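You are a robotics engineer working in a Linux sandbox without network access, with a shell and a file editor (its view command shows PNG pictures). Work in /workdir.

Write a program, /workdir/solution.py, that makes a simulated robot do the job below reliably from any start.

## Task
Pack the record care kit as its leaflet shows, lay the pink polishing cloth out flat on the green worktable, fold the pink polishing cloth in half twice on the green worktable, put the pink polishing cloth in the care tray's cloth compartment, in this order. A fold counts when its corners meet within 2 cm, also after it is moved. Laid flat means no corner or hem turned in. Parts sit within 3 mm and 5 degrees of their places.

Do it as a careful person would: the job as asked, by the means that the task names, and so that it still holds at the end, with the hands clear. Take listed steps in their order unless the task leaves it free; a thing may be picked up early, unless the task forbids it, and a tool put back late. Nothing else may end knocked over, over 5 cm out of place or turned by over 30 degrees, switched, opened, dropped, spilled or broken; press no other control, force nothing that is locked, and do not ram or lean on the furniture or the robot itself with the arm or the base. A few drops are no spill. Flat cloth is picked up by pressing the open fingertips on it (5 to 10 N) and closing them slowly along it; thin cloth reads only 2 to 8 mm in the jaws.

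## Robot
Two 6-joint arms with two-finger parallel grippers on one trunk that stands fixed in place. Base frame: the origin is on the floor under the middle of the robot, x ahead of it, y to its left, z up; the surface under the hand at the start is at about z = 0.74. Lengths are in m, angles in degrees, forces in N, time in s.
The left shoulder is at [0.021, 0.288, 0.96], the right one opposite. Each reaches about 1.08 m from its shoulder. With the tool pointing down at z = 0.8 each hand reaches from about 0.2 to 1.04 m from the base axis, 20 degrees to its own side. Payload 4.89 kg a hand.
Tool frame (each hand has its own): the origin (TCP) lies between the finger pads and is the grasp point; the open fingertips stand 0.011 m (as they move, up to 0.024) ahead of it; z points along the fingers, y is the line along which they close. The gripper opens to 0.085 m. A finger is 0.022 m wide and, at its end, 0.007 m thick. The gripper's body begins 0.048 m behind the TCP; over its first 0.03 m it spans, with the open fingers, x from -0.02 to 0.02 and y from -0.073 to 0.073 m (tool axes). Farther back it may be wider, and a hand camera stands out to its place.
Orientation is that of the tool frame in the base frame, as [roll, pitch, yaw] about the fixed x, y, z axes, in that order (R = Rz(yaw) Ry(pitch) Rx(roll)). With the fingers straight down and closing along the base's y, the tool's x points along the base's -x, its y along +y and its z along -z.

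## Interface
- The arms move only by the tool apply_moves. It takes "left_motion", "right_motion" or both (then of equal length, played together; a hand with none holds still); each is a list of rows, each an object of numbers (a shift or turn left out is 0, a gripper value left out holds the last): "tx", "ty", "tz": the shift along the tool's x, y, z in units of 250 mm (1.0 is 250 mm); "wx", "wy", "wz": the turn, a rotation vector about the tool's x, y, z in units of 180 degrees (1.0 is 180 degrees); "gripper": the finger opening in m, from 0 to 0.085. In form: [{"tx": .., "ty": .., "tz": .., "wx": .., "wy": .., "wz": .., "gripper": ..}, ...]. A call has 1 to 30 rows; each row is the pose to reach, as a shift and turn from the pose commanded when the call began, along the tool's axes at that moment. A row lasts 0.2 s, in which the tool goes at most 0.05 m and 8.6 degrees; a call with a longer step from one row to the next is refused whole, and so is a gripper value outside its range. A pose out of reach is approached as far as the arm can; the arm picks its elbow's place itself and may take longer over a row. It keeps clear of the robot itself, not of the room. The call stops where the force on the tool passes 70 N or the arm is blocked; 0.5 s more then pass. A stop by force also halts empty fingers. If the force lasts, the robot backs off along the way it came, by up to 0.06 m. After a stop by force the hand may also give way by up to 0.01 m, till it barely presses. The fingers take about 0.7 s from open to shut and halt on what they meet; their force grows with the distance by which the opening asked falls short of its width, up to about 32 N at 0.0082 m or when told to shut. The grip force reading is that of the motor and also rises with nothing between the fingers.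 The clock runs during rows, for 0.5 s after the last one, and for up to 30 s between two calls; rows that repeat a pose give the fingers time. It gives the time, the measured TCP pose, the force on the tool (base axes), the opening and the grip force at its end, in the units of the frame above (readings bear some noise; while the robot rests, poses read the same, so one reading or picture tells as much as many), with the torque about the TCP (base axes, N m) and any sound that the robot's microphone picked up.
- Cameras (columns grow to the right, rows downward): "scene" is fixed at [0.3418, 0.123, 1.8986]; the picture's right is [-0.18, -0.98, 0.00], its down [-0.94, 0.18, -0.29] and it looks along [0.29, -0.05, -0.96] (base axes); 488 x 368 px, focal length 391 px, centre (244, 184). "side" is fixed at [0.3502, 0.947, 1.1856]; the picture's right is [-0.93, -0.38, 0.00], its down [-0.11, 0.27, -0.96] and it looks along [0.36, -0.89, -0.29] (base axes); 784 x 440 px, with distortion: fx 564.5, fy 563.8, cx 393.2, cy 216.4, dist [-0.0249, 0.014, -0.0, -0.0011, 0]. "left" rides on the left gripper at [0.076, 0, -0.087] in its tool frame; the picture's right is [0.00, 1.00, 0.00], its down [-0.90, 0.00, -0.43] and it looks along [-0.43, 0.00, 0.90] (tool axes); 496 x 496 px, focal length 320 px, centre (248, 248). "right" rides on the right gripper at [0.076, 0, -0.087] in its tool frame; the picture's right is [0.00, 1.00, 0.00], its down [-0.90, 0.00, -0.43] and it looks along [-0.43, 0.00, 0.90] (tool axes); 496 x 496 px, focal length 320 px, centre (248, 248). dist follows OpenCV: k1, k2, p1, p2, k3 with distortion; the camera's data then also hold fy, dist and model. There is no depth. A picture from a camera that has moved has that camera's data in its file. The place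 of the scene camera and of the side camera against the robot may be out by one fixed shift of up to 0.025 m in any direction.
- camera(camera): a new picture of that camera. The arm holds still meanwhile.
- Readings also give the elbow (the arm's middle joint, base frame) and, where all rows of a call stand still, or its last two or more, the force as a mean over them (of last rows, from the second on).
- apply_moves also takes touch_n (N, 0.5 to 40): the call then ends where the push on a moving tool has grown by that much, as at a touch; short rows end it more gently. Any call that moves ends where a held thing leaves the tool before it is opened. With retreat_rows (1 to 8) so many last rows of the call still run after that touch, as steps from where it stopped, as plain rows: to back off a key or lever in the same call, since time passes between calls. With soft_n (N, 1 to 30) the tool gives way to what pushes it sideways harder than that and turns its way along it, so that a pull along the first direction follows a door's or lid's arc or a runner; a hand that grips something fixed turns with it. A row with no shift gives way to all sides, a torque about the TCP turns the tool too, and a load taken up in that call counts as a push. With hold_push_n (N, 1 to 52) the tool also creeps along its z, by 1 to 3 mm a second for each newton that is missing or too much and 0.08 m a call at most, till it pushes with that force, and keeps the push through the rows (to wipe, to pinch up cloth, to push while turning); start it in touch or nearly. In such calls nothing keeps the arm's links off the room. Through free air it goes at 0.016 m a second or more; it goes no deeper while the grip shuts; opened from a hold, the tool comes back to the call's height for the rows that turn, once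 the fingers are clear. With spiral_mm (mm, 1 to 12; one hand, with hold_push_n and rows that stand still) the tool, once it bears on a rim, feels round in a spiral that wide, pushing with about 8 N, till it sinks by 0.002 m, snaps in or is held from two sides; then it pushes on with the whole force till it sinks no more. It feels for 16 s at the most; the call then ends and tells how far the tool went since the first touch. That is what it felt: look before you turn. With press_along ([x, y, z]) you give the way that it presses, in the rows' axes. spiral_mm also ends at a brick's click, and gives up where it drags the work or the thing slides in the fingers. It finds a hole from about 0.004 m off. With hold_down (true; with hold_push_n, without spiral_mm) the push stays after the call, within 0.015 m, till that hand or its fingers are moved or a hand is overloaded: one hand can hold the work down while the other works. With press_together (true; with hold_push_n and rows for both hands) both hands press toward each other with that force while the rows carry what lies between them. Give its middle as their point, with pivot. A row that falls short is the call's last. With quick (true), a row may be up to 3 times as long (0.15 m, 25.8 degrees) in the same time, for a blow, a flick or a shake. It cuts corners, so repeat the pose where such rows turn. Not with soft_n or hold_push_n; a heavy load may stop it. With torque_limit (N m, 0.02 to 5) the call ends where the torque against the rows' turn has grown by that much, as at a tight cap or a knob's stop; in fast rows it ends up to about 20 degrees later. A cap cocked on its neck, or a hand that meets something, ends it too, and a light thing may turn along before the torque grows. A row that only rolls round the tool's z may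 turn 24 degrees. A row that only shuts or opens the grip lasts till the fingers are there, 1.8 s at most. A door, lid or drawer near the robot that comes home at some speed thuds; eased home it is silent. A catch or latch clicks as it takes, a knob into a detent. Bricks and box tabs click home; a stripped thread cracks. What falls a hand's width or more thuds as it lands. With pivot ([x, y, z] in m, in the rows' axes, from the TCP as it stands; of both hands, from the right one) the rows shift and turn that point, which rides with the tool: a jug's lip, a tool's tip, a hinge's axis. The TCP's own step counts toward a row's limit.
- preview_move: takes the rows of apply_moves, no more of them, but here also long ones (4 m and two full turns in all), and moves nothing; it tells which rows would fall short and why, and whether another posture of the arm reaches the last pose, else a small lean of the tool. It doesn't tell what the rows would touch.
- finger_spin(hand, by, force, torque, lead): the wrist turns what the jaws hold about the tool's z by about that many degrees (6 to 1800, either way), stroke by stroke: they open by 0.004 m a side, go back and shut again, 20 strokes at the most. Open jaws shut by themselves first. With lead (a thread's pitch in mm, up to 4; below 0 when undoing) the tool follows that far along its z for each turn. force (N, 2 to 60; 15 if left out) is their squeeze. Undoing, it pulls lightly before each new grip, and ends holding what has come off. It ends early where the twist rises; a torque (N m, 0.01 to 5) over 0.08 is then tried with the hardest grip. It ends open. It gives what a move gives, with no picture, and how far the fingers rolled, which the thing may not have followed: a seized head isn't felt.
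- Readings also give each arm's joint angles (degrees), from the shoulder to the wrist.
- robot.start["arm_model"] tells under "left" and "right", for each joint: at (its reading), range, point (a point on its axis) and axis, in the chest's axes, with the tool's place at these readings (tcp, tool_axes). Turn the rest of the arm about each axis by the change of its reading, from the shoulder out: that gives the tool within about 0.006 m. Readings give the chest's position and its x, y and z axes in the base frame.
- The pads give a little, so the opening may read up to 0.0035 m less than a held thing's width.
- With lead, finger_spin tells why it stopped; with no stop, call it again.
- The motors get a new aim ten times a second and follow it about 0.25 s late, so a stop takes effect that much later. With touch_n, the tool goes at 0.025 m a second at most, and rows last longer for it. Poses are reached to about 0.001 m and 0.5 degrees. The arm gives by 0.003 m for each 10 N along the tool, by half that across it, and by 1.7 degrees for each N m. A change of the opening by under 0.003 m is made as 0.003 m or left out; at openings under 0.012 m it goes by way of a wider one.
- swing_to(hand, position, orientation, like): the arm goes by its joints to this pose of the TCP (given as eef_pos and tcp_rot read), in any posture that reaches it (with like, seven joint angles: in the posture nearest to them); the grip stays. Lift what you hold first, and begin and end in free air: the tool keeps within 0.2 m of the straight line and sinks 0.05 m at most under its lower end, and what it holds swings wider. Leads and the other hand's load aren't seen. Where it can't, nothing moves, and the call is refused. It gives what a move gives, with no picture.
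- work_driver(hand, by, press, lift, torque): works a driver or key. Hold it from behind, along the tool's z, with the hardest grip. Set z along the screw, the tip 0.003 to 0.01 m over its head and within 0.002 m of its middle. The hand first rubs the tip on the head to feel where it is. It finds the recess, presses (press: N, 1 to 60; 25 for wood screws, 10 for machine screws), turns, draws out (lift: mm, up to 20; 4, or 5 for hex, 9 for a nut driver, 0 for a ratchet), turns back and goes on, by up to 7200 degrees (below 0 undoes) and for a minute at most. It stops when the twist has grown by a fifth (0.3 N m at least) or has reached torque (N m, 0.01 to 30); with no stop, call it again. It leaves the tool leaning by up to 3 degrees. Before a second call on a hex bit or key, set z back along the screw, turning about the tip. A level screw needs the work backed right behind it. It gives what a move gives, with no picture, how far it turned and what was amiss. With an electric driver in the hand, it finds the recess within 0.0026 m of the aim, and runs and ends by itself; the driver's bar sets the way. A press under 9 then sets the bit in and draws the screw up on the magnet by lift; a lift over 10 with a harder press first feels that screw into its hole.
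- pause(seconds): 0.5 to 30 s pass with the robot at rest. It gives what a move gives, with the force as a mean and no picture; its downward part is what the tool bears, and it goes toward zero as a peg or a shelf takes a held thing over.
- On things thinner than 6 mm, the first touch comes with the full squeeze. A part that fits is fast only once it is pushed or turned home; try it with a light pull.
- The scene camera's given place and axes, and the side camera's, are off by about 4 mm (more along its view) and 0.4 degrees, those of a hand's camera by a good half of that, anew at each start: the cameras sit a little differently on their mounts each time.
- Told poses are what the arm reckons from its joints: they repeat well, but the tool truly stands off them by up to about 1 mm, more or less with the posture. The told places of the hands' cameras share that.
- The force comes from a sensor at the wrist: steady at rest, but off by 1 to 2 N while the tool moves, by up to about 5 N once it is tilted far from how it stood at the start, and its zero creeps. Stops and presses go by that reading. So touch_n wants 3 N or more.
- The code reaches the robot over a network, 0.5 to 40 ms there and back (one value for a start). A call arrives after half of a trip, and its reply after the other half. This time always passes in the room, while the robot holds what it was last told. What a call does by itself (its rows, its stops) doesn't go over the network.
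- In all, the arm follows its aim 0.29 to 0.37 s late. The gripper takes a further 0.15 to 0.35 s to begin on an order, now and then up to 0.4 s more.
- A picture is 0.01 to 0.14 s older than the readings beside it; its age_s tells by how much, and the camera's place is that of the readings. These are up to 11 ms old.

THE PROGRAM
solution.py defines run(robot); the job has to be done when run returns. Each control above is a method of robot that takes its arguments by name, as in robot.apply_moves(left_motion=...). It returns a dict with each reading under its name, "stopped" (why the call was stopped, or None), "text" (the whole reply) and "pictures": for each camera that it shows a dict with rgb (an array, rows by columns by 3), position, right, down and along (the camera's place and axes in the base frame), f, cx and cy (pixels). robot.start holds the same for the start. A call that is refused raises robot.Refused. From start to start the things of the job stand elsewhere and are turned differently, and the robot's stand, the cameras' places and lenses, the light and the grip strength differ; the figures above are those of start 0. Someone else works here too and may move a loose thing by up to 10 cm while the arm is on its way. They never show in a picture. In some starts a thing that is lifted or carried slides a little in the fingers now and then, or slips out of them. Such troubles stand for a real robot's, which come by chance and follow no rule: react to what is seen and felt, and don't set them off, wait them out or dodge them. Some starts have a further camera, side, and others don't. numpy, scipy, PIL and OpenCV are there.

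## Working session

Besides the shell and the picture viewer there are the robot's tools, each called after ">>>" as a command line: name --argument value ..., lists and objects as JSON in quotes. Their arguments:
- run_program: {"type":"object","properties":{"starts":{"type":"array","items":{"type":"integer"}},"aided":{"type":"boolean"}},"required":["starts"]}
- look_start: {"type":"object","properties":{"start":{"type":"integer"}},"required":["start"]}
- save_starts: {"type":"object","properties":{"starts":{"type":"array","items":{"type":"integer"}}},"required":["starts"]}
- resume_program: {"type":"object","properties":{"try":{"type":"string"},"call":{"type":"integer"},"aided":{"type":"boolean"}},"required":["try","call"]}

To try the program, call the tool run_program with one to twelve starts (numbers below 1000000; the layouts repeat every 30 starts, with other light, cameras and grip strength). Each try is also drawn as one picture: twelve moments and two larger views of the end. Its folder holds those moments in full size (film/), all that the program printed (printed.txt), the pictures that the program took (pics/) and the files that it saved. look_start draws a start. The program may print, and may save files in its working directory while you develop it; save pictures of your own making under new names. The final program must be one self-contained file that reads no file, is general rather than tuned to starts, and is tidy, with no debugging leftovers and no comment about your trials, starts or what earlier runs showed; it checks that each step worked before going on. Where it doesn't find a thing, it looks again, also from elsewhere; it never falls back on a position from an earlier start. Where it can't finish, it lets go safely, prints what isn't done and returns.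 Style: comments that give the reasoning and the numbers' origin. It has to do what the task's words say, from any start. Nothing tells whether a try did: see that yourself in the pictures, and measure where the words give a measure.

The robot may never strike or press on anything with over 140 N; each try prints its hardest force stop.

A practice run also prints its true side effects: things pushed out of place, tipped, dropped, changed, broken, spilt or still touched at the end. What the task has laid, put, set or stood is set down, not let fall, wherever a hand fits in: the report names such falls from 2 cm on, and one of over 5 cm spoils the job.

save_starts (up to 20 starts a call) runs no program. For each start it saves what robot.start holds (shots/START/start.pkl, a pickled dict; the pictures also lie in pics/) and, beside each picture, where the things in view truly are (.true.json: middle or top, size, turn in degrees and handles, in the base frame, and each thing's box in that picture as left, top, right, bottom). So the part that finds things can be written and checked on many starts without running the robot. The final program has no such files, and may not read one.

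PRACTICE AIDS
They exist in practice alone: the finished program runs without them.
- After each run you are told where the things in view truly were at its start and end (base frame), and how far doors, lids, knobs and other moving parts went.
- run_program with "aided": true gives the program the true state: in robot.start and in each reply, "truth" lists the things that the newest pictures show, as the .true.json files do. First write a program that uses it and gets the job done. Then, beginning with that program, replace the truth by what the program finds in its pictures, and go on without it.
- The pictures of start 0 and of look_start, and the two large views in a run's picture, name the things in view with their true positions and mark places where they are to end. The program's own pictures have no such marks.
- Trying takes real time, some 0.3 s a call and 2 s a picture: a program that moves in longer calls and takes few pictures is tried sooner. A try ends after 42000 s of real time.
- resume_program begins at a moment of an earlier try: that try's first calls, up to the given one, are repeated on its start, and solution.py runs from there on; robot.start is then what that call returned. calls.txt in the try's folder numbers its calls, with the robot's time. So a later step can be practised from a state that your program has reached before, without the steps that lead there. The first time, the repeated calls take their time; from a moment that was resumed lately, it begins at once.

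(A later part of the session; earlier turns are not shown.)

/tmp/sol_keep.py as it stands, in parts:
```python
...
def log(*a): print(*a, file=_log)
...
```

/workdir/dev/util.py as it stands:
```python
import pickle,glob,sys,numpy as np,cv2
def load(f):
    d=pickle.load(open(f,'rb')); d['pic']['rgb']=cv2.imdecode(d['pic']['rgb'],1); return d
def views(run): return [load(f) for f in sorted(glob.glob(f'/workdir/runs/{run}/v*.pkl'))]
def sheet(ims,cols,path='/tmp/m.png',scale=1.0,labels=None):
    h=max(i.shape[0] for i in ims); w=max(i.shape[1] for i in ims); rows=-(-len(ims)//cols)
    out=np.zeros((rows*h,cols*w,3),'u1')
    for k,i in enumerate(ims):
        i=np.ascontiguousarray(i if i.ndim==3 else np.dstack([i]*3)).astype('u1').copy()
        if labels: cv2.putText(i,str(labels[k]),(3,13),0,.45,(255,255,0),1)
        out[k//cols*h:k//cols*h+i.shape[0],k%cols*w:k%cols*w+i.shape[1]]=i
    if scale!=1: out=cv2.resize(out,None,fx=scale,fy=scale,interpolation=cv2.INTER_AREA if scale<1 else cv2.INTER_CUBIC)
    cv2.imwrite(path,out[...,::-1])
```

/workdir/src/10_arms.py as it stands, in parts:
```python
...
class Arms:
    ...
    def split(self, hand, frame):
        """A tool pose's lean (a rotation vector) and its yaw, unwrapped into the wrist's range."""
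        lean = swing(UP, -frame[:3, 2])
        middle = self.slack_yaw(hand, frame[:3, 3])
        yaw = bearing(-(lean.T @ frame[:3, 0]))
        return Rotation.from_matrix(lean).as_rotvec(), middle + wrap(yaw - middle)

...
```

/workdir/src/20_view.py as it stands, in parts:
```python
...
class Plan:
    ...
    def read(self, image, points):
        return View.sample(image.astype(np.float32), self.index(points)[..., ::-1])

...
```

View /tmp/m.png

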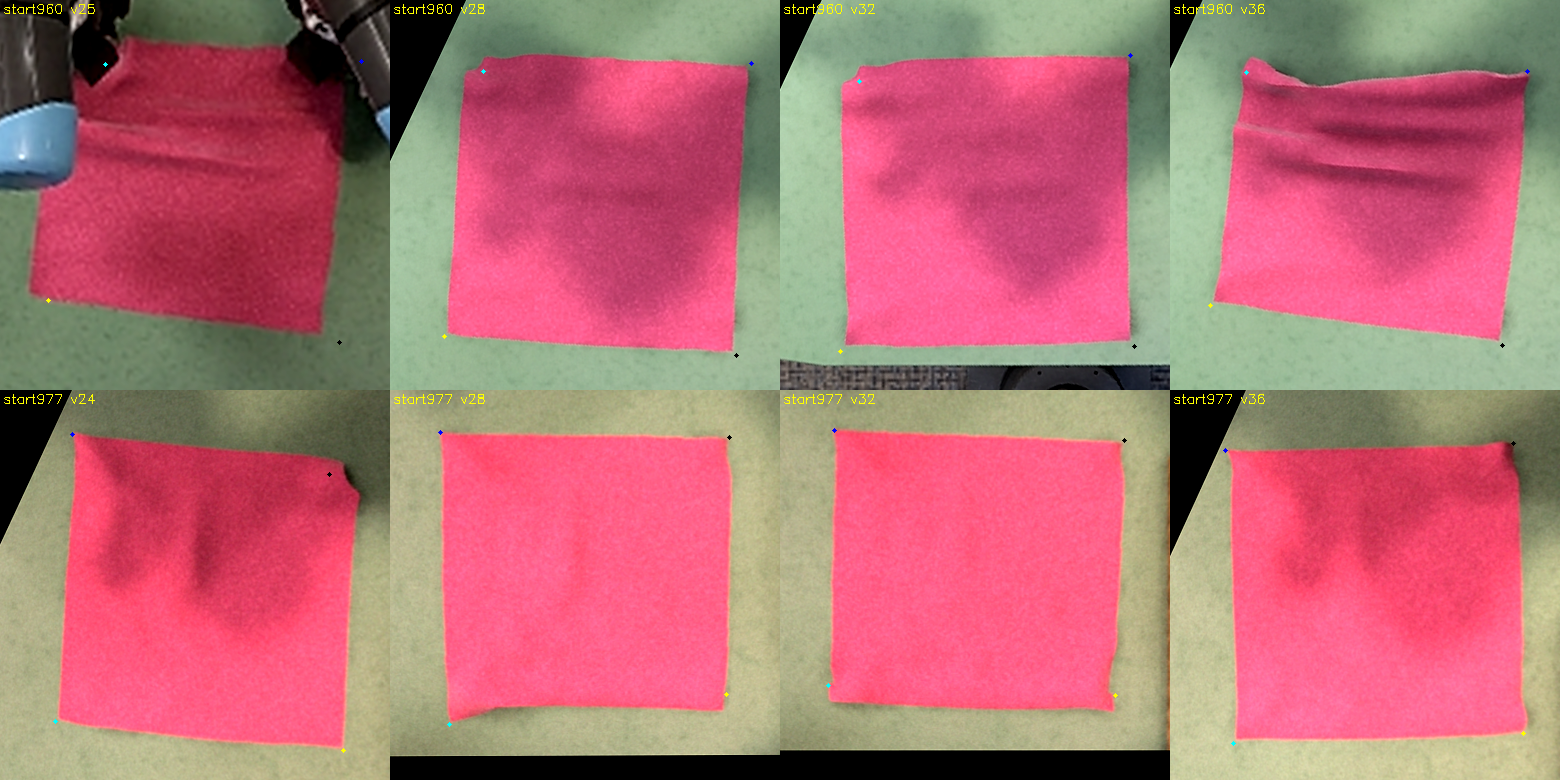

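```bash
cd /workdir; cat > dev/st.py <<'E'
import glob,re,sys,numpy as np
rows=[]
for r in sorted(glob.glob('/workdir/runs/0[5-9]*')):
    try: L=open(r+'/log.txt').read().split('\n')
    except: continue
    if int(r.split('/')[-1][:3])<int(sys.argv[1]): continue
    seq='';flat=None;strip=None;f=False;last=None
    for l in L:
        if l.startswith('CLOTH see'):
            C=np.array([[float(x) for x in w.split(',')] for w in l.split()[2:6]]); top=float(l.split('top ')[1].split()[0])
            if f: strip=C,top; break
            last=C,top,float(l.split('open ')[1].split()[0])
        if l.startswith('> spread'): seq+='S'
        if l.startswith('> smooth'): seq+='m'
        if l.startswith('> draw'): seq+='p'
        if l.startswith('> fold_once'): f=True; flat=last
    if not seq: continue
    n=r.split('/')[-1]; s=int(re.findall(r'start(\d+)',n)[0]) if 'start' in n else -1
    if strip is None: print(n[:3],s%30,seq,'--'); continue
    C,top=strip; d=[np.linalg.norm(C[i]-C[(i+1)%4]) for i in range(4)]; k=int(d[0]+d[2]>d[1]+d[3])
    print(n[:3],'%2d'%(s%30),'%-16s'%seq,'flat z',flat[0][:,2].astype(int),'| off %2.0f %2.0f'%(d[k],d[k+2]),'z %2d %2d'%(max(C[k,2],C[k+1,2]),max(C[k+2,2],C[(k+3)%4,2])),'top',top,'BAD'*(max(d[k],d[k+2])>15))
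E
python dev/st.py 61
```

```text
Traceback (most recent call last):
  File "/workdir/dev/st.py", line 21, in <module>
    print(n[:3],'%2d'%(s%30),'%-16s'%seq,'flat z',flat[0][:,2].astype(int),'| off %2.0f %2.0f'%(d[k],d[k+2]),'z %2d %2d'%(max(C[k,2],C[k+1,2]),max(C[k+2,2],C[(k+3)%4,2])),'top',top,'BAD'*(max(d[k],d[k+2])>15))
                                                                                                                                                                                     ~~~~~^^~~~~~~~~~~~~~~~~~~~~
TypeError: can't multiply sequence by non-int of type 'numpy.bool'
```

```bash
cd /workdir; sed -i "s/'BAD'\*(max(d\[k\],d\[k+2\])>15)/'BAD'*bool(max(d[k],d[k+2])>15)/" dev/st.py; python dev/st.py 58 | cut -c1-100
```

```text
058  2 pSm              flat z [1 5 1 2] | off  7  4 z  2  7 top 13.0 
058  7 pmS              flat z [1 9 2 1] | off  5  4 z  2  4 top 12.0 
058  1 pSm              flat z [1 1 2 1] | off  4  2 z  3  3 top 13.0 
058  7 pmS              flat z [1 1 2 1] | off  5  2 z  3  2 top 13.0 
058  1 pSm              flat z [3 1 1 1] | off  7  1 z  3  3 top 13.0 
058  7 pmS              flat z [1 1 1 1] | off  4  1 z  2  3 top 12.0 
058  1 pSm              flat z [1 1 3 1] | off  5  2 z  4  3 top 13.0 
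058  1 pSm              flat z [3 1 1 1] | off  5  2 z  4  4 top 14.0 
058 13 pm               flat z [2 1 1 1] | off 13  6 z  4  2 top 11.0 
058 13 pSmS             flat z [3 2 7 3] | off  8  5 z  3  3 top 12.0 
058 13 pS               flat z [1 4 9 4] | off  8  8 z  3  6 top 13.0 
058 13 pm               flat z [2 1 1 1] | off 13  6 z  4  2 top 12.0 
059 16 pmSS --
059 2 pSppSm --
059 7 pmSpppSp --
059  1 pSm              flat z [1 1 1 1] | off  5  1 z  3  3 top 13.0 
059 21 pSmS             flat z [1 1 1 2] | off  5  4 z  3  3 top 11.0 
059  4 pSm              flat z [1 1 2 1] | off  4  2 z  4  6 top 8.0 
059  6 pSmm             flat z [1 1 6 2] | off  6  3 z  5  2 top 8.0 
059 20 pS               flat z [1 1 2 1] | off  5  3 z  3  5 top 14.0 
059 13 pm               flat z [2 1 1 1] | off 14  7 z  4  3 top 11.0 
059  3 pSm              flat z [1 1 8 1] | off  5  4 z  6  4 top 11.0 
059 5 pSSm --
059 8 pSSmS --
060 20 pSm              flat z [2 1 1 1] | off  6  4 z  4  4 top 13.0 
060  3 pSm              flat z [1 1 1 1] | off  5  2 z  3  3 top 13.0 
060  4 pSm              flat z [9 1 1 1] | off 12  7 z  9  3 top 12.0 
060  6 pSmS             flat z [1 1 7 1] | off  2  2 z  2  3 top 7.0 
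060 20 pSm              flat z [1 7 1 1] | off  8  5 z  3  6 top 13.0 
060 21 pSm              flat z [2 1 1 1] | off  5  2 z  3  3 top 12.0 
060  1 pSm              flat z [1 1 1 1] | off  4  2 z  3  3 top 14.0 
060  1 pS               flat z [1 1 1 1] | off  5  3 z  3  2 top 15.0 
060 13 pm               flat z [2 1 1 1] | off 12  5 z  4  2 top 12.0 
060 13 pm               flat z [2 1 1 1] | off 13  7 z  4  2 top 12.0 
060  4 pSm              flat z [1 1 3 1] | off  4  3 z  5  3 top 6.0 
060  6 pSm              flat z [1 1 9 2] | off  7  4 z  4  3 top 10.0 
061  3 pSm              flat z [2 1 1 1] | off  4  2 z  3  4 top 12.0 
061  4 pSm              flat z [9 1 1 1] | off 10  8 z  8  3 top 12.0 
061  6 pSmSm            flat z [1 1 2 1] | off  4  2 z  2  4 top 8.0 
061 20 pSm              flat z [1 7 1 1] | off  7  3 z  4  5 top 12.0 
061 21 pSm              flat z [1 1 1 1] | off  5  3 z  2  3 top 12.0 
061  1 pSm              flat z [2 1 2 1] | off  6  2 z  6  3 top 14.0 
061  1 pSm              flat z [2 1 2 1] | off  5  2 z  6  3 top 14.0 
061 13 pm               flat z [2 1 1 1] | off 12  5 z  4  2 top 11.0 
061 13 pm               flat z [2 1 1 1] | off 14  7 z  4  2 top 13.0 
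061  4 pSm              flat z [1 1 1 1] | off  5  2 z  4  4 top 6.0 
061  6 pSm              flat z [1 1 7 1] | off  7  4 z  3  4 top 14.0 
062 3 pSmpSSSpS --
062 4 pSm --
062 6 pSmppSSmpmSm --
062 20 pSpSSppSm --
062 1 pSmpSppSpSp --
062 1 pSmpSppSpSS --
062 13 pmpSm --
062 13 pm --
062 4 pSm --
062 6 pSmmSmSmmSmSmSmppS --
066 20 pSm              flat z [1 7 1 1] | off  6  3 z  3  5 top 13.0 
066  3 pSm              flat z [2 1 2 1] | off  7  3 z  3  4 top 12.0 
066  4 pSmSm            flat z [13  1  8  1] | off  2  8 z  1 12 top 12.0 
066  6 pS               flat z [1 1 1 1] | off  7  4 z  2  5 top 13.0 
066 20 pSm              flat z [1 7 1 1] | off  8  5 z  3  5 top 12.0 
066 21 pSm              flat z [1 1 3 1] | off  4  2 z  2  4 top 11.0 
066  1 pSmm             flat z [5 1 3 1] | off  3  5 z  3  7 top 10.0 
066  1 pSmm             flat z [1 1 5 5] | off  5  3 z  4  4 top 6.0 
066 13 pS               flat z [ 1 11 11  1] | off  7  5 z  2  3 top 13.0 
066 13 pm               flat z [2 1 1 1] | off 15  7 z  3  2 top 13.0 BAD
066  4 pSm              flat z [1 1 1 1] | off  5  2 z  2  3 top 9.0 
066  6 pSm              flat z [ 1  1 10  1] | off  6  2 z  5  3 top 7.0 
067 20 pSm              flat z [1 1 1 1] | off  5  3 z  4  4 top 14.0 
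067  3 pSm              flat z [1 1 1 1] | off  4  2 z  3  5 top 11.0 
067  4 pSm              flat z [1 1 6 1] | off  5  1 z  3  5 top 10.0 
067  6 pSm              flat z [1 1 3 1] | off  6  1 z  3  2 top 7.0 
067 20 pSm              flat z [1 6 1 1] | off  7  4 z  3  7 top 12.0 
067 21 pSm              flat z [1 1 1 1] | off  5  2 z  2  4 top 13.0 
067  1 pSm              flat z [1 1 1 1] | off  3  2 z  3  2 top 15.0 
067  1 pSm              flat z [3 1 1 1] | off  5  3 z  3  3 top 13.0 
067 13 pm               flat z [2 1 1 1] | off 13  7 z  4  2 top 11.0 
067 13 pm               flat z [2 1 1 1] | off 14  6 z  4  2 top 13.0 
067  4 pSm              flat z [1 1 1 1] | off  3  2 z  3  3 top 7.0 
067  6 pSm              flat z [1 1 1 1] | off  5  2 z  4  3 top 10.0 
068 20 pSm              flat z [3 9 1 1] | off  9  4 z  5  5 top 12.0 
068  3 pSm              flat z [2 1 1 1] | off  6  4 z  3  4 top 11.0 
068  4 pSm              flat z [9 1 1 1] | off 10  8 z  8  2 top 12.0 
068  6 pSmmSm           flat z [1 1 6 3] | off  2  2 z  3  3 top 6.0 
068 20 pS               flat z [1 8 2 1] | off  9  3 z  3  4 top 14.0 
068 21 pSm              flat z [1 1 1 1] | off  5  3 z  2  7 top 11.0 
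068  1 pS               flat z [1 1 2 1] | off  5  2 z  3  2 top 14.0 
068  1 pSm              flat z [1 1 1 1] | off  4  2 z  3  4 top 14.0 
068 13 pm               flat z [2 1 1 1] | off 14  7 z  4  2 top 12.0 
068 13 pm               flat z [2 1 1 1] | off 12  5 z  4  2 top 11.0 
068  4 pSm              flat z [5 1 1 1] | off  9  5 z  7  3 top 12.0 
068  6 pSm              flat z [1 1 5 1] | off  7  5 z  2  4 top 13.0 
069 20 pm --
069 3 pSm --
069 4 pSm --
069 6 pSm --
069 20 pSm --
069 21 pSm --
069 1 pSm --
069 1 pSm --
069 13 pm --
069 13 pm --
069 4 pS --
069 6 pSm --
070 20 pSm              flat z [12  2  1  1] | off 10  4 z 10  4 top 13.0 
070  3 pSm              flat z [1 1 1 1] | off  5  3 z  3  5 top 10.0 
070  4 pSm              flat z [1 1 7 1] | off  7  3 z  3  2 top 10.0 
070  6 pSm              flat z [1 1 6 2] | off  6  2 z  3  3 top 5.0 
070 20 pSm              flat z [1 7 1 1] | off  6  4 z  3  7 top 12.0 
070 21 pSm              flat z [1 1 1 1] | off  3  2 z  3  3 top 12.0 
070  1 pSpSm            flat z [1 1 1 1] | off  5  2 z  3  7 top 15.0 
070  1 pSm              flat z [1 1 3 1] | off  4  2 z  3  3 top 13.0 
070 13 pm               flat z [2 1 1 1] | off 13  7 z  4  2 top 11.0 
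070 13 pm               flat z [2 1 1 1] | off 13  5 z  4  2 top 12.0 
070  4 pSm              flat z [1 1 1 1] | off  4  2 z  3  2 top 8.0 
070  6 pSmmSm           flat z [2 1 6 1] | off  5  5 z  3  5 top 8.0 
071  0 pSSmSmSmSm       flat z [1 1 1 1] | off 25  3 z 16  3 top 21.0 BAD
071  2 pSm              flat z [1 5 1 1] | off  6  4 z  2  3 top 13.0 
071  5 pS               flat z [2 1 9 3] | off  8  7 z  6  5 top 13.0 
071  8 pSm              flat z [2 9 1 2] | off  9  6 z  7  4 top 13.0 
071 10 pSSSSpSSmSmSmSmSm flat z [18  6  1  1] | off  9 35 z 10 20 top 25.0 BAD
071 12 pSmm             flat z [12  1  1  1] | off 12  4 z 11  2 top 14.0 
071 15 pSm              flat z [1 1 1 1] | off  4  5 z  2  2 top 13.0 
071 17 pSmSmSmSm        flat z [1 1 5 1] | off  2 22 z  4 10 top 17.0 BAD
071 19 pSm              flat z [2 1 1 1] | off  7  3 z  3  2 top 13.0 
071 22 pSppSmSm         flat z [ 1  1 10  1] | off  5 21 z 10  3 top 19.0 BAD
071 25 pSm              flat z [1 1 1 1] | off  4  3 z  2  4 top 12.0 
071 28 pSm              flat z [1 1 1 5] | off 11  7 z  2  7 top 12.0 
```

```bash
cd /workdir; for s in 960 977 982; do grep -E 'pic v.*(right|left) |^> (smooth|spread|pull|fold_once)' runs/071_start$s/log.txt | grep -A40 '> pull' | awk '{printf "%s ", ($1==">")?$2:$3}' | cut -c1-400; echo; done; cd dev; SPAN=0.34 python tv.py 4 071_start960:24,27,28 071_start977:20,23,24 071_start982:28,29,32,33 071_start985:23,24
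```

```text
pull v020 spread v023 spread v026 v027 smooth v028 spread v031 smooth v032 spread v035 v036 smooth v037 spread v040 smooth v041 fold_once v044 v045 v046 v047 v049 v050 v051 v053 v054 v055 pull pull pull pull pull pull v057 pull v059 spread v062 pull v064 pull v066 spread v069 

pull v020 spread v023 smooth v024 spread v027 smooth v028 spread v031 smooth v032 spread v035 smooth v036 fold_once v039 v040 v041 v042 v044 v045 v046 v048 v049 

pull v020 spread v023 pull v025 spread v028 smooth v029 spread v032 smooth v033 fold_once v036 v037 v038 v039 v041 v042 v043 v045 v046 
```

View /tmp/m.png

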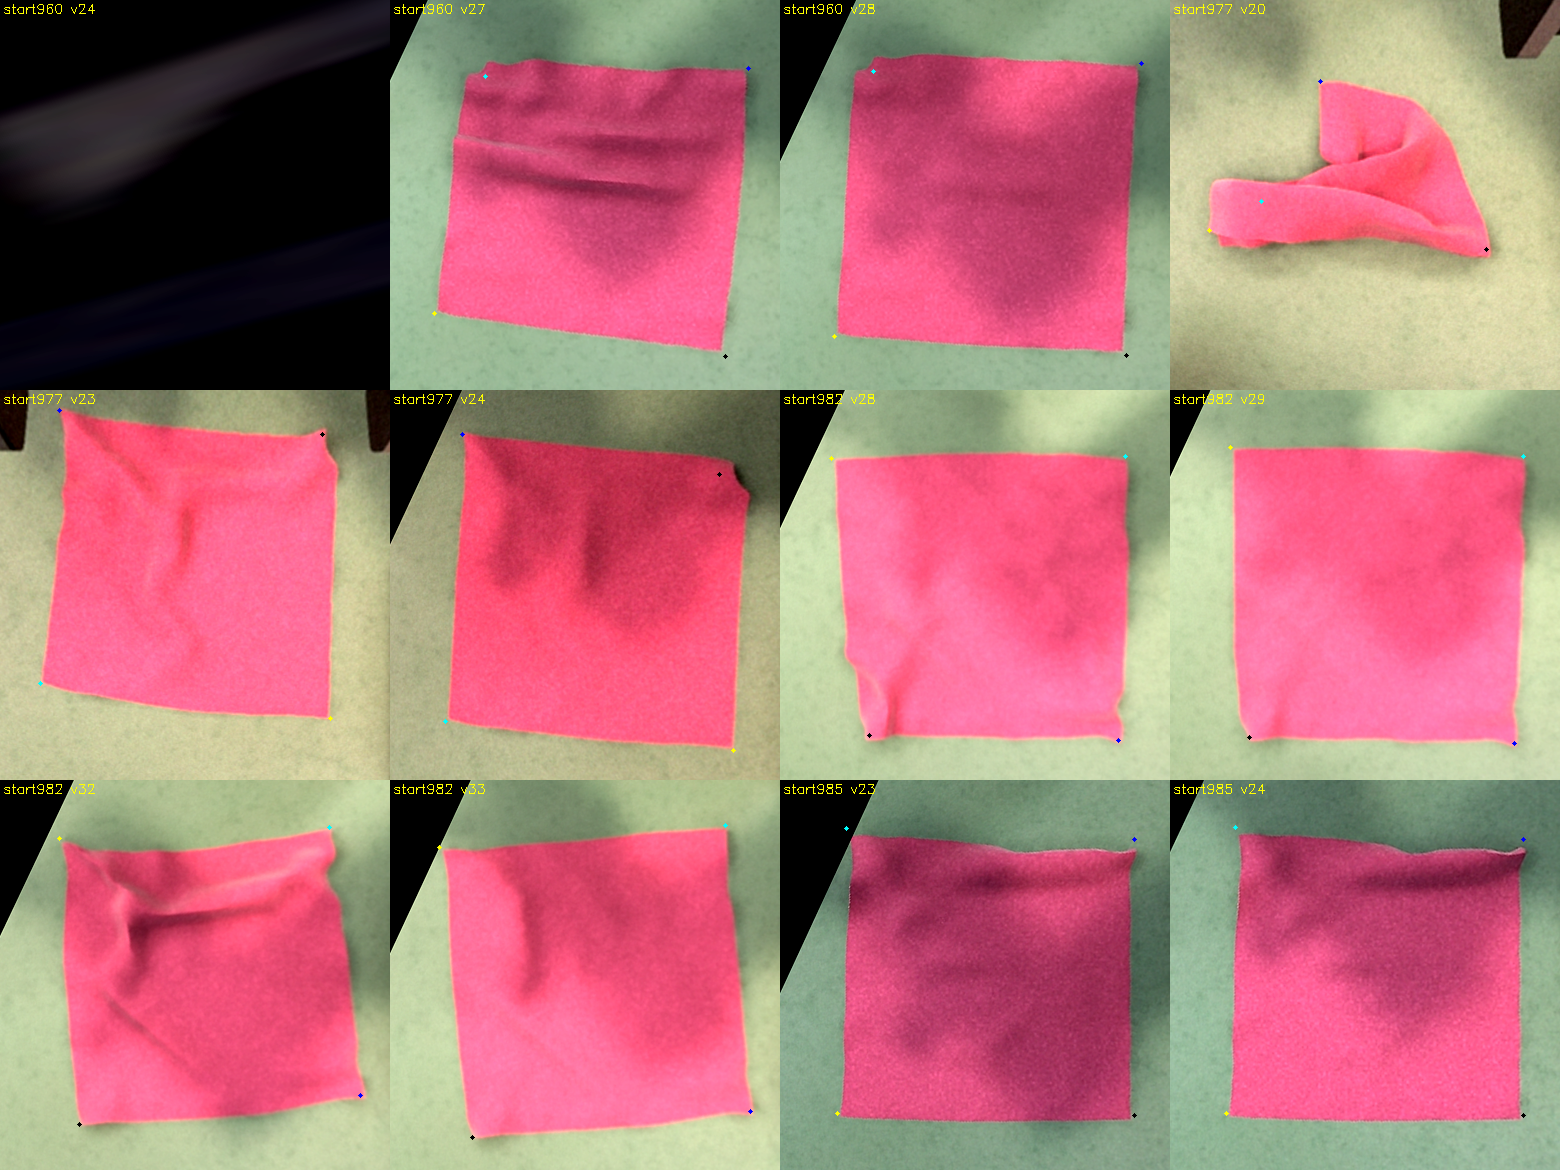

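```bash
cd /workdir/dev; python - <<'E'
from util import *
for n in (24,28,33,37):
    d=load(f'/workdir/runs/071_start985/v{n:03d}.pkl'); print(d['all']['pink polishing cloth'])
E
cat /workdir/runs/071_start985/printed.txt | tail -5; cat /workdir/dev/trace.py /workdir/dev/shim.py | head -120
```

```text
{'name': 'pink polishing cloth', 'centre': [0.634, 0.212, 0.742], 'corners': [[0.511, 0.343, 0.741], [0.509, 0.084, 0.741], [0.75, 0.084, 0.741], [0.76, 0.335, 0.741]], 'top_z': 0.757, 'own_corners': [[0.511, 0.343, 0.741], [0.76, 0.335, 0.741], [0.75, 0.084, 0.741], [0.509, 0.084, 0.741]], 'lies_open': 0.96}
{'name': 'pink polishing cloth', 'centre': [0.578, 0.203, 0.743], 'corners': [[0.438, 0.226, 0.742], [0.472, 0.105, 0.749], [0.718, 0.169, 0.745], [0.689, 0.294, 0.742]], 'top_z': 0.752, 'own_corners': [[0.689, 0.294, 0.742], [0.687, 0.291, 0.741], [0.438, 0.226, 0.742], [0.44, 0.227, 0.744]], 'lies_open': 0.52}
{'name': 'pink polishing cloth', 'centre': [0.555, 0.19, 0.745], 'corners': [[0.476, 0.236, 0.755], [0.505, 0.112, 0.752], [0.622, 0.136, 0.741], [0.601, 0.264, 0.744]], 'top_z': 0.766, 'own_corners': [[0.601, 0.264, 0.744], [0.609, 0.257, 0.744], [0.608, 0.258, 0.741], [0.589, 0.262, 0.741]], 'lies_open': 0.27}
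{'name': 'pink polishing cloth', 'centre': [0.626, -0.071, 0.759], 'corners': [[0.563, -0.009, 0.759], [0.565, -0.135, 0.768], [0.691, -0.13, 0.775], [0.69, -0.008, 0.77]], 'top_z': 0.775, 'own_corners': [[0.563, -0.009, 0.759], [0.567, -0.007, 0.758], [0.566, -0.011, 0.756], [0.565, -0.02, 0.756]], 'lies_open': 0.27}

def _short(x):
    if isinstance(x, Part): return x.name
    if isinstance(x, np.ndarray): return ('T%s/%.0f' % (x[:3, 3].round(4), angle_between(x[:3, 2], UP))) if x.shape == (4, 4) else str(x.round(3)) if x.size < 9 else 'arr'
    if isinstance(x, (tuple, list)): return '(' + ','.join(map(_short, x[:6])) + ')'
    if isinstance(x, dict): return '{' + ','.join(_short(k) for k in x) + '}'
    if isinstance(x, (float, np.floating)): return '%.4g' % x
    if isinstance(x, (bool, np.bool_, int, str, type(None), np.integer)): return str(x)
    return '.'
SPY = []
def trace(owner, *names, enter=False):
    for name in names:
        def wrap_(f, name=name):
            def g(*a, **k):
                args = ','.join(s for s in map(_short, a) if s != '.')
                if enter:
                    log('>', name, args)
                    if SPY: old, SPY[0].tag = SPY[0].tag, name + ':' + args[:24]
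                r = f(*a, **k)
                if enter and SPY: SPY[0].tag = old
                log('<', name, args[:40] if enter else args[:120], '->', _short(r)); return r
            return g
        if owner is None: globals()[name] = wrap_(globals()[name])
        else: setattr(owner, name, wrap_(getattr(owner, name)))
TN = dict(zip([p.name for p in KIT], ['green bubble level', 'walnut record brush', 'purple stylus gel pot', 'black stylus scale', 'silver record weight', 'red stylus box', 'yellow stylus brush', 'orange cleaner bottle', 'blue cleaner bottle', 'brass spindle adapter']))
def report_parts():
    t = TRUTH.get('record care tray')
    if not t: return
    T = pose([*t['centre'][:2], 0], spin(UP, t['yaw'])); bad = []
    for p in KIT:
        q = TRUTH.get(TN[p.name])
        if q and (dist(p.middle(T @ p.pocket), q['centre']) > 0.003 or q['tilt'] > 4): bad.append((p.name, q['centre'], q['tilt']))
    log('RESULT parts not seated:', bad)

# ---- development shim (not part of the final program)
import time as _time, pickle as _pickle, os as _os
np.set_printoptions(precision=4, suppress=True, linewidth=220)
_log = open('log.txt', 'w', buffering=1)
def log(*a): print(*a, file=_log)
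TRUTH = {}
class Spy:
    """Wraps the robot: logs calls, keeps the truth, saves pictures with their data."""
    def __init__(s, robot):
        s._r = robot; s.Refused = robot.Refused; s.n = 0; s.t0 = _time.time(); s.tag = ''
        s.start = dict(robot.start); s.note(robot.start); s.last = s.start; s.calls = 0
        if 'left_eef_pos' not in s.start:
            s.start.update(robot.pause(seconds=0.5))
        if 'arm_model' not in s.start:
            s.start['arm_model'] = {'left': {'point': [[0.06, 0.42, 0]]}, 'right': {'point': [[0.06, -0.42, 0]]}}
        s.meta = []
    def note(s, r):
        for t in r.get('truth', []) or []: TRUTH[t['name']] = t
    def camera(s, camera):
        r = s._r.camera(camera=camera); s.note(r); s.calls += 1
        p = r['pictures'][camera]; s.n += 1
        _pickle.dump(dict(pic={k: (cv2.imencode('.png', v)[1] if k == 'rgb' else v) for k, v in p.items()}, camera=camera, truth=r.get('truth'), all=dict(TRUTH), tag=s.tag,
                          last={k: v for k, v in s.last.items() if k not in ('pictures', 'truth', 'text')}), open('v%03d.pkl' % s.n, 'wb'))
        log(' [%d] pic v%03d' % (s.calls, s.n), camera, s.tag)
        return r
    def preview_move(s, **kw):
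        r = s._r.preview_move(**kw); s.calls += 1
        if any('fall short' in k for k in r): log(' [%d] preview' % s.calls, r['text'].replace('\n', ' | ')[:300])
        return r
    def __getattr__(s, name):
        f = getattr(s._r, name)
        def call(**kw):
            t0 = _time.time(); r = f(**kw); s.last = r; s.calls += 1
            hs = [h for h in HANDS if h + '_motion' in kw] or HANDS
            n = len(kw.get(hs[0] + '_motion', []))
            log(' [%d]' % s.calls, name[:5], n, {k: v for k, v in kw.items() if 'motion' not in k} or '', 'real %.0f/%.0f' % (_time.time() - t0, _time.time() - s.t0), 't', r.get('time'), r['stopped'] or '',
                *[(h[0], r[h + '_eef_pos'], r[h + '_tcp_rot'], r[h + '_ft_force'], r[h + '_finger_gap']) for h in hs],
                *[l for l in r['text'].split('\n') if not l.startswith(('time', 'left', 'right', 'chest', 'truth'))])
            return r
        return call
```

```bash
cd /workdir; awk '/> fold_twice/{f=1} /> put_away/{f=0} f' runs/071_start985/log.txt | cut -c1-250; cat dev/k6.py | head -120
```

```text
> fold_twice 
 [115] apply 13 {'quick': True} real 3/390 t 181.8  ('l', [0.5607, 0.3515, 0.91], [-179.9, 0.1, 103.9], [0.0, 0.4, 0.5], 0.0217) ('r', [0.593, 0.0653, 0.9215], [179.9, 4.2, -76.2], [-0.4, -0.4, 0.0], 0.0851)
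 [116] apply 3 {'quick': True} real 2/393 t 184.5  ('l', [0.5609, 0.2712, 0.8507], [179.8, 0.0, 103.8], [0.0, 0.4, 0.4], 0.0851) ('r', [0.5932, 0.1459, 0.8615], [179.9, 4.2, -76.2], [-0.9, 0.0, -0.9], 0.0464)
 [117] pic v029 left fold_twice:
 [118] apply 4  real 1/395 t 185.9  ('r', [0.5929, 0.1457, 0.7922], [179.9, 4.2, -76.2], [0.1, 0.3, -0.4], 0.0464)
 [119] apply 4  real 4/398 t 187.4  ('r', [0.5931, 0.1459, 0.7648], [179.9, 3.7, -76.2], [-0.2, -0.5, 0.2], 0.0464)
 [120] apply 3  real 4/402 t 188.6  ('r', [0.5933, 0.1461, 0.7632], [179.9, 3.7, -76.2], [-1.0, -1.7, 9.0], 0.0467)
 [121] apply 3  real 6/408 t 190.4  ('r', [0.5937, 0.1463, 0.7632], [179.9, 3.5, -76.2], [-0.8, -2.0, 14.5], 0.046)
 [122] apply 3  real 4/412 t 191.6  ('r', [0.5938, 0.1464, 0.7632], [179.9, 3.5, -76.3], [-1.1, -2.3, 16.1], 0.0464)
 [123] apply 11  real 17/429 t 196.0  ('r', [0.594, 0.1468, 0.7658], [-179.5, 4.0, -76.3], [0.8, 0.9, 16.8], 0.0034)
 [124] apply 2  real 5/434 t 197.0  ('r', [0.5935, 0.1463, 0.7758], [-179.5, 4.0, -76.3], [0.1, 0.6, -1.8], 0.0034)
 [125] pic v030 right fold_twice:
CLOTH taken 689,279,2 686,279,1 445,210,2 447,211,4 open 0.48 top 28 d 3 251 3 251 x 254 249
  PINCH r 594,148 g46 lean4 -> 3.4;
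 [126] apply 5  real 9/444 t 198.7  ('r', [0.595, 0.1387, 0.7968], [179.8, 21.8, -76.1], [-0.4, -0.1, -0.4], 0.0034)
 [127] pic v031 left fold_twice:
R raise_arch [  2. -13.] gap 3.4
 [128] apply 1  real 7/452 t 200.2  ('l', [0.5651, 0.2462, 0.8242], [179.8, 0.0, 103.8], [0.1, 0.7, 0.3], 0.0752)
 [129] apply 5  real 8/460 t 201.8  ('l', [0.5657, 0.2468, 0.7622], [-179.9, -0.1, 103.8], [0.2, 0.1, 0.3], 0.0752)
 [130] apply 10  real 44/504 t 209.8  ('l', [0.5654, 0.2468, 0.7725], [-180.0, 0.0, 103.8], [-0.3, 0.1, -0.1], 0.0042) ('r', [0.5944, 0.1289, 0.8086], [179.9, 18.2, -76.1], [0.0, -0.9, -0.6], 0.0034)
 [131] apply 1  real 6/510 t 210.6  ('l', [0.5654, 0.2468, 0.7725], [-180.0, 0.0, 103.8], [-0.1, 0.1, -0.2], 0.0042)
R clamp_arch True 4.2
 [132] apply 5  real 11/521 t 212.2  ('l', [0.5656, 0.2468, 0.8564], [-180.0, 0.0, 103.8], [0.2, 0.2, -0.5], 0.0042) ('r', [0.5934, 0.1327, 0.8885], [-179.9, 8.0, -76.1], [-0.3, 0.3, -0.6], 0.0034)
 [133] apply 6  real 13/534 t 214.1  ('l', [0.6556, 0.2774, 0.8573], [147.2, -0.2, 103.9], [0.4, -1.5, 0.7], 0.0042) ('r', [0.6658, 0.1592, 0.8839], [-146.8, 7.7, -73.9], [-0.3, -0.9, -0.3], 0.0034)
 [134] apply 11  real 20/554 t 216.9  ('l', [0.5121, 0.2417, 0.7707], [146.5, 0.3, 104.0], [2.9, -0.9, 8.1], 0.0046) ('r', [0.5231, 0.1247, 0.7946], [-146.8, 7.7, -73.9], [-0.6, -1.5, 0.1], 0.0034)
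 [135] apply 1  real 17/571 t 219.3  ('l', [0.5115, 0.2411, 0.7722], [146.3, 0.4, 104.1], [1.0, -1.4, 0.6], 0.022)
 [136] apply 5  real 9/580 t 221.0  ('l', [0.4953, 0.3103, 0.8087], [147.0, 0.1, 103.9], [0.9, -1.9, 0.8], 0.022)
 [137] apply 4  real 8/588 t 222.4  ('r', [0.5034, 0.1187, 0.7657], [-146.8, 7.7, -73.9], [0.1, -0.7, 0.6], 0.0034)
 [138] pic v032 scene fold_twice:
CLOTH letgo 601,264,3 609,257,4 608,258,1 589,262,1 open 0.27 top 28 d 11 3 19 12 x 9 21
 [139] apply 1  real 6/594 t 223.6  ('l', [0.4954, 0.31, 0.8084], [147.0, 0.1, 103.9], [0.8, -1.9, 0.7], 0.022) ('r', [0.5032, 0.119, 0.767], [-146.7, 7.7, -73.8], [0.1, -0.9, 2.0], 0.0228)
 [140] apply 3  real 3/597 t 225.0  ('l', [0.4692, 0.3031, 0.8501], [147.0, 0.1, 103.9], [1.3, -1.6, 0.2], 0.022) ('r', [0.4781, 0.1063, 0.8072], [-146.7, 7.7, -73.9], [-1.2, -1.2, -0.9], 0.0224)
< fold_twice  -> None
 [141] apply 2  real 1/598 t 226.0  ('l', [0.4692, 0.303, 0.8895], [147.0, 0.1, 103.9], [0.6, -1.1, 0.3], 0.022) ('r', [0.4785, 0.1063, 0.8899], [-146.8, 7.7, -73.9], [-0.5, -1.4, -0.1], 0.0224)
 [142] apply 6 {'quick': True} real 2/600 t 227.8  ('l', [0.4193, 0.6198, 1.0203], [-179.9, 0.3, -179.7], [0.3, 0.0, 0.1], 0.022)
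 [143] apply 8 {'quick': True} real 2/602 t 230.0  ('r', [0.5851, 0.1866, 0.9781], [-179.9, -11.7, 179.8], [0.1, -0.4, -0.6], 0.0851)
 [144] pic v033 right 
CLOTH see 601,264,4 609,257,4 608,258,1 589,262,1 open 0.27 top 26 d 11 3 19 13 x 10 21
  OUT sides [129. 129. 130. 132.] span [134. 136.] area 0.263  True 603,265:0.69*0 474,238:0.64- 503,111:0.62- 633,140:0.61-
R quarter True v33 | al    6    5  -12 lat   -9   -8    1 dz    0   -3   -3 top 26 | err 21 spans [133.7 135.7] real 602
LIMIT[0] = 800
STOW_REACH = 0.043
OVER_THE_RIM = OVER_THE_RIM[:-1] + ((STOW_REACH, POCKET_FLOOR + 0.006),)
def moved(tag, S, u, out):
    T = look_truth()[0][ORDER]; SPY[0].camera('left')
    log('R', tag, 'out', f0((T - S)[:, :2] @ out), 'al', f0((T - S)[:, :2] @ u), 'gaps %.1f %.1f' % tuple(1000 * F_[0].arms.gap(h) for h in HANDS))
F_ = []; E = {}
def fold_once(self, cloth):
    outs = {hand: cloth.axis(side) for hand, side in SIDES.items()}
    heading, way = bearing(outs["left"]), toward(STRIP_HEADING - 90)
    points = {hand: cloth.edge(out) - 0.010 * out + E[hand] * left_of(outs['left']) for hand, out in outs.items()}
    if self.take(**{hand: self.pinches(hand, heading, [(points[hand], opening) for opening in FOLD_OPENINGS]) for hand in HANDS}):
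        self.lay_doubled(heading, STRIP_HEADING, way, self.spot + 0.05 * way, HALF_HANG, drag=0.075)
    self.let_go(*HANDS)
Folder.fold_once = fold_once; trace(Folder, 'fold_once', enter=True)
def flat_and_strip(f):
    for _ in range(2):
        cloth = f.lay_flat()
        f.fold_once(cloth); cloth = f.see((0.34, 0.42, 0.48), TABLE_Z + 0.002)
        S = strip_order(-left_of(cloth.axis(LEFT)))[0]
        if max(dist(S[0], S[1]), dist(S[2], S[3])) < 24 and cloth.spans()[1] > 0.24 or _os.environ.get('NOPACK'): return cloth
        rec_strip('badstrip', -left_of(cloth.axis(LEFT)))
    raise GiveUp('no strip')
def hem_side(view, origin, u, out):
    pink = ndimage.binary_opening(pink_in(view), iterations=1)
    P = view.on_plane(np.argwhere(pink)[:, ::-1], TABLE_Z + 0.003)[:, :2] - origin
    a, b = P[np.hypot(*P.T) < 0.17] @ u, P[np.hypot(*P.T) < 0.17] @ out
    hem = np.mean([b[abs(a - at) < 0.008].max() for at in (-0.055, 0.055)])
    near, far = (a[np.argmax(b + sign * a)] for sign in (-1, 1))
    return np.array([hem, (far + near) / 2, (far - near) / 2])
def arch(f, cloth):
    global EDGE_PINCHES
    out = cloth.axis(LEFT); u = AX[0] = -left_of(out); heading, way = bearing(out), left_of(out); F_[:] = [f]; arms = f.arms
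    S = strip_order(u)[0]
    over = np.clip(((S[1] - S[0] + S[2] - S[3])[:2] @ out) / 2000, 0, 0.016)
    force = RNG.choice([0, 20]); v = 0.010; lean = 12 if force else 18; s = 0.052; depth = 0.003 + over; drag = 0.07; up = 0.024 if force else 0.034; splay = 8
    EDGE_PINCHES = RNG.choice([((0.006, 0.040), (0.012, 0.050)), ((0.014, 0.050), (0.015, 0.060))])
    log('R arch force', force, 'over %.0f' % (1000 * over), 'stow', EDGE_PINCHES[0], 'spans', (1000 * cloth.spans()).round())
    top = cloth.edge(-out) + v * out; hem = cloth.edge(out) - depth * out
    first = f.pinches('right', heading, [(top, 0.046)], (4 - splay) * out)[0]
    wait = f.pinches('left', heading - 180, [(hem + 0.012 * out, WIDE_OPEN)])[0]
    f.approach(left=wait, right=first)
    before = hem_side(f.bench.look('left'), hem, u, out)
    f.set_down(right=first); _pi(f, ['right'], firmly=True)
    arms.move(step=0.008, turn=5, settle=1, right=with_tip(level(top, TABLE_Z + up), f.yaw('right'), (4 - splay - lean) * out))
    after = hem_side(f.bench.look('left'), hem, u, out); moved('raised', S, u, out); side()
    shift, along, pre = (after - before) * [1, 1, -1]
    opening = np.clip(2 * (s - pre - 0.0035), 0.046, WIDE_OPEN) if force else 0.075
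    s = opening / 2 + pre + 0.0035 if force else 0.056
    log('R seen', f0(1000 * before), '|', f0(1000 * after), 'open %.0f s %.0f' % (1000 * opening, 1000 * s))
    base = hem + shift * out + along * u
    left = f.pinches('left', heading - 180, [(base, opening)])[0]
    arms.move(left=shifted(left.frame, 0.07 * UP), grip={'left': opening})
    apart, higher = dist(top, hem) - 0.002, s - 0.018
    count = 6
    if force:
        f.set_down(left=left); SPY[0].camera('left'); f.press(['left'], force)
        goal = with_tip(level(base - apart * out, TABLE_Z + 0.004 + higher), f.yaw('right'), -splay * out)
    else:
        arms.move(left=shifted(left.frame, 0.008 * UP), step=0.02, settle=1); SPY[0].camera('left')
        goal = with_tip(level(base - apart * out, TABLE_Z + 0.008 + higher), f.yaw('right'), (-splay - 10) * out)
    gaps = np.linspace(arms.gap('left'), 0, count + 1)
    steps = [None] + list(gaps[1:] * (gaps[1:] > 0.012)) + [None] * 3
    lefts = [shifted(arms.aim['left'], (0.8 if force else 1.0) * (fingertip(gap) - fingertip(gaps[0])) * UP) for gap in np.pad(np.maximum(gaps, 0.006), (1, 2), 'edge')]
    rights = [arms.aim['right']] * 2 + arms.line('right', arms.aim['right'], goal, count) + [goal] * 2
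    arms.play({'left': lefts, 'right': rights}, {'left': steps}, sprung=True)
    log('R closed', arms.reply['stopped'], '%.1f' % (1000 * arms.gap('left')), 'F %.0f' % arms.force('left')[2])
    if arms.reply['stopped']: arms.move(right=goal, grip={'left': 0.0}, settle=3)
    if force: f.lift(HANDS, 0.010)
    else: arms.set_grip(left=0.0)
    moved('clamped', S, u, out); side()
    if not f.holds(*HANDS): f.let_go(*HANDS); return
    if not force:
        T = look_truth()[0][ORDER]; s = np.clip(((S[0] - T[0] + T[3] - S[3])[:2] @ u) / 2000 - 0.003, 0.025, 0.065); higher = s - 0.018; log('R s %.0f' % (1000 * s))
    hang = CLOTH_SIDE / 2 - s; yaws = {h: f.yaw(h) for h in HANDS}; lead = 33
    def both(point, phi):
        plate = np.cos(np.radians(phi)) * UP + np.sin(np.radians(phi)) * level(way)
        return {'left': f.reaching('left', point, yaws['left'], phi * way), 'right': f.reaching('right', point - level(apart * out) + higher * plate, yaws['right'], phi * way - splay * out)}
    def go(poses, **k): return arms.move(**k, **{h: [p[h] for p in poses] for h in HANDS})
    end = f.spot + (0.075 - higher) * way + apart / 2 * out; start = end - (hang + drag) * way; here = f.tip('left')[:2]
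    go([both(level(here, TABLE_Z + hang + 0.015), 0)], step=0.025, settle=1); SPY[0].camera('left'); side(); rec('plumb')
    go([both(level(start, TABLE_Z + hang + 0.02), lead)], step=0.03, settle=1)
    go([both(level(start + run * way, TABLE_Z + z), lead) for z, run in trailing(hang, drag, 0.008)[::2]] + [both(level(end, TABLE_Z + 0.008), lead)], step=0.03, settle=1); SPY[0].camera('left'); rec('laid')
    arms.set_grip(left=0.022); arms.move(step=0.02, left=[shifted(arms.aim['left'], level(0.035 * out, 0.004)), shifted(arms.aim['left'], level(0.07 * out, 0.04))])
    arms.move(step=0.015, right=[f.reaching('right', level(end - apart * out + (higher * np.sin(np.radians(a)) + x) * way, TABLE_Z + 0.006 + higher * np.cos(np.radians(a))), yaws['right'], lead * way - splay * out) for a, x in ((60, 0.002), (90, 0.006))])
    f.place = end - 0.06 * out
    f.let_go('right')
    cloth = f.see((0.34, 0.42), TABLE_Z + 0.004)
    if rec('free', cloth=cloth) < 26:
        ok = f.put_away(cloth); rec('stowed %s' % ok)
def body(r, f):
    E['left'], E['right'] = 0.0, 0.0
    cloth = flat_and_strip(f); SPY[0].tag = 'fold_twice'
    u = -left_of(cloth.axis(LEFT)); rec_strip('strip', u)
    arch(f, cloth)
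run = guarded(body)
```

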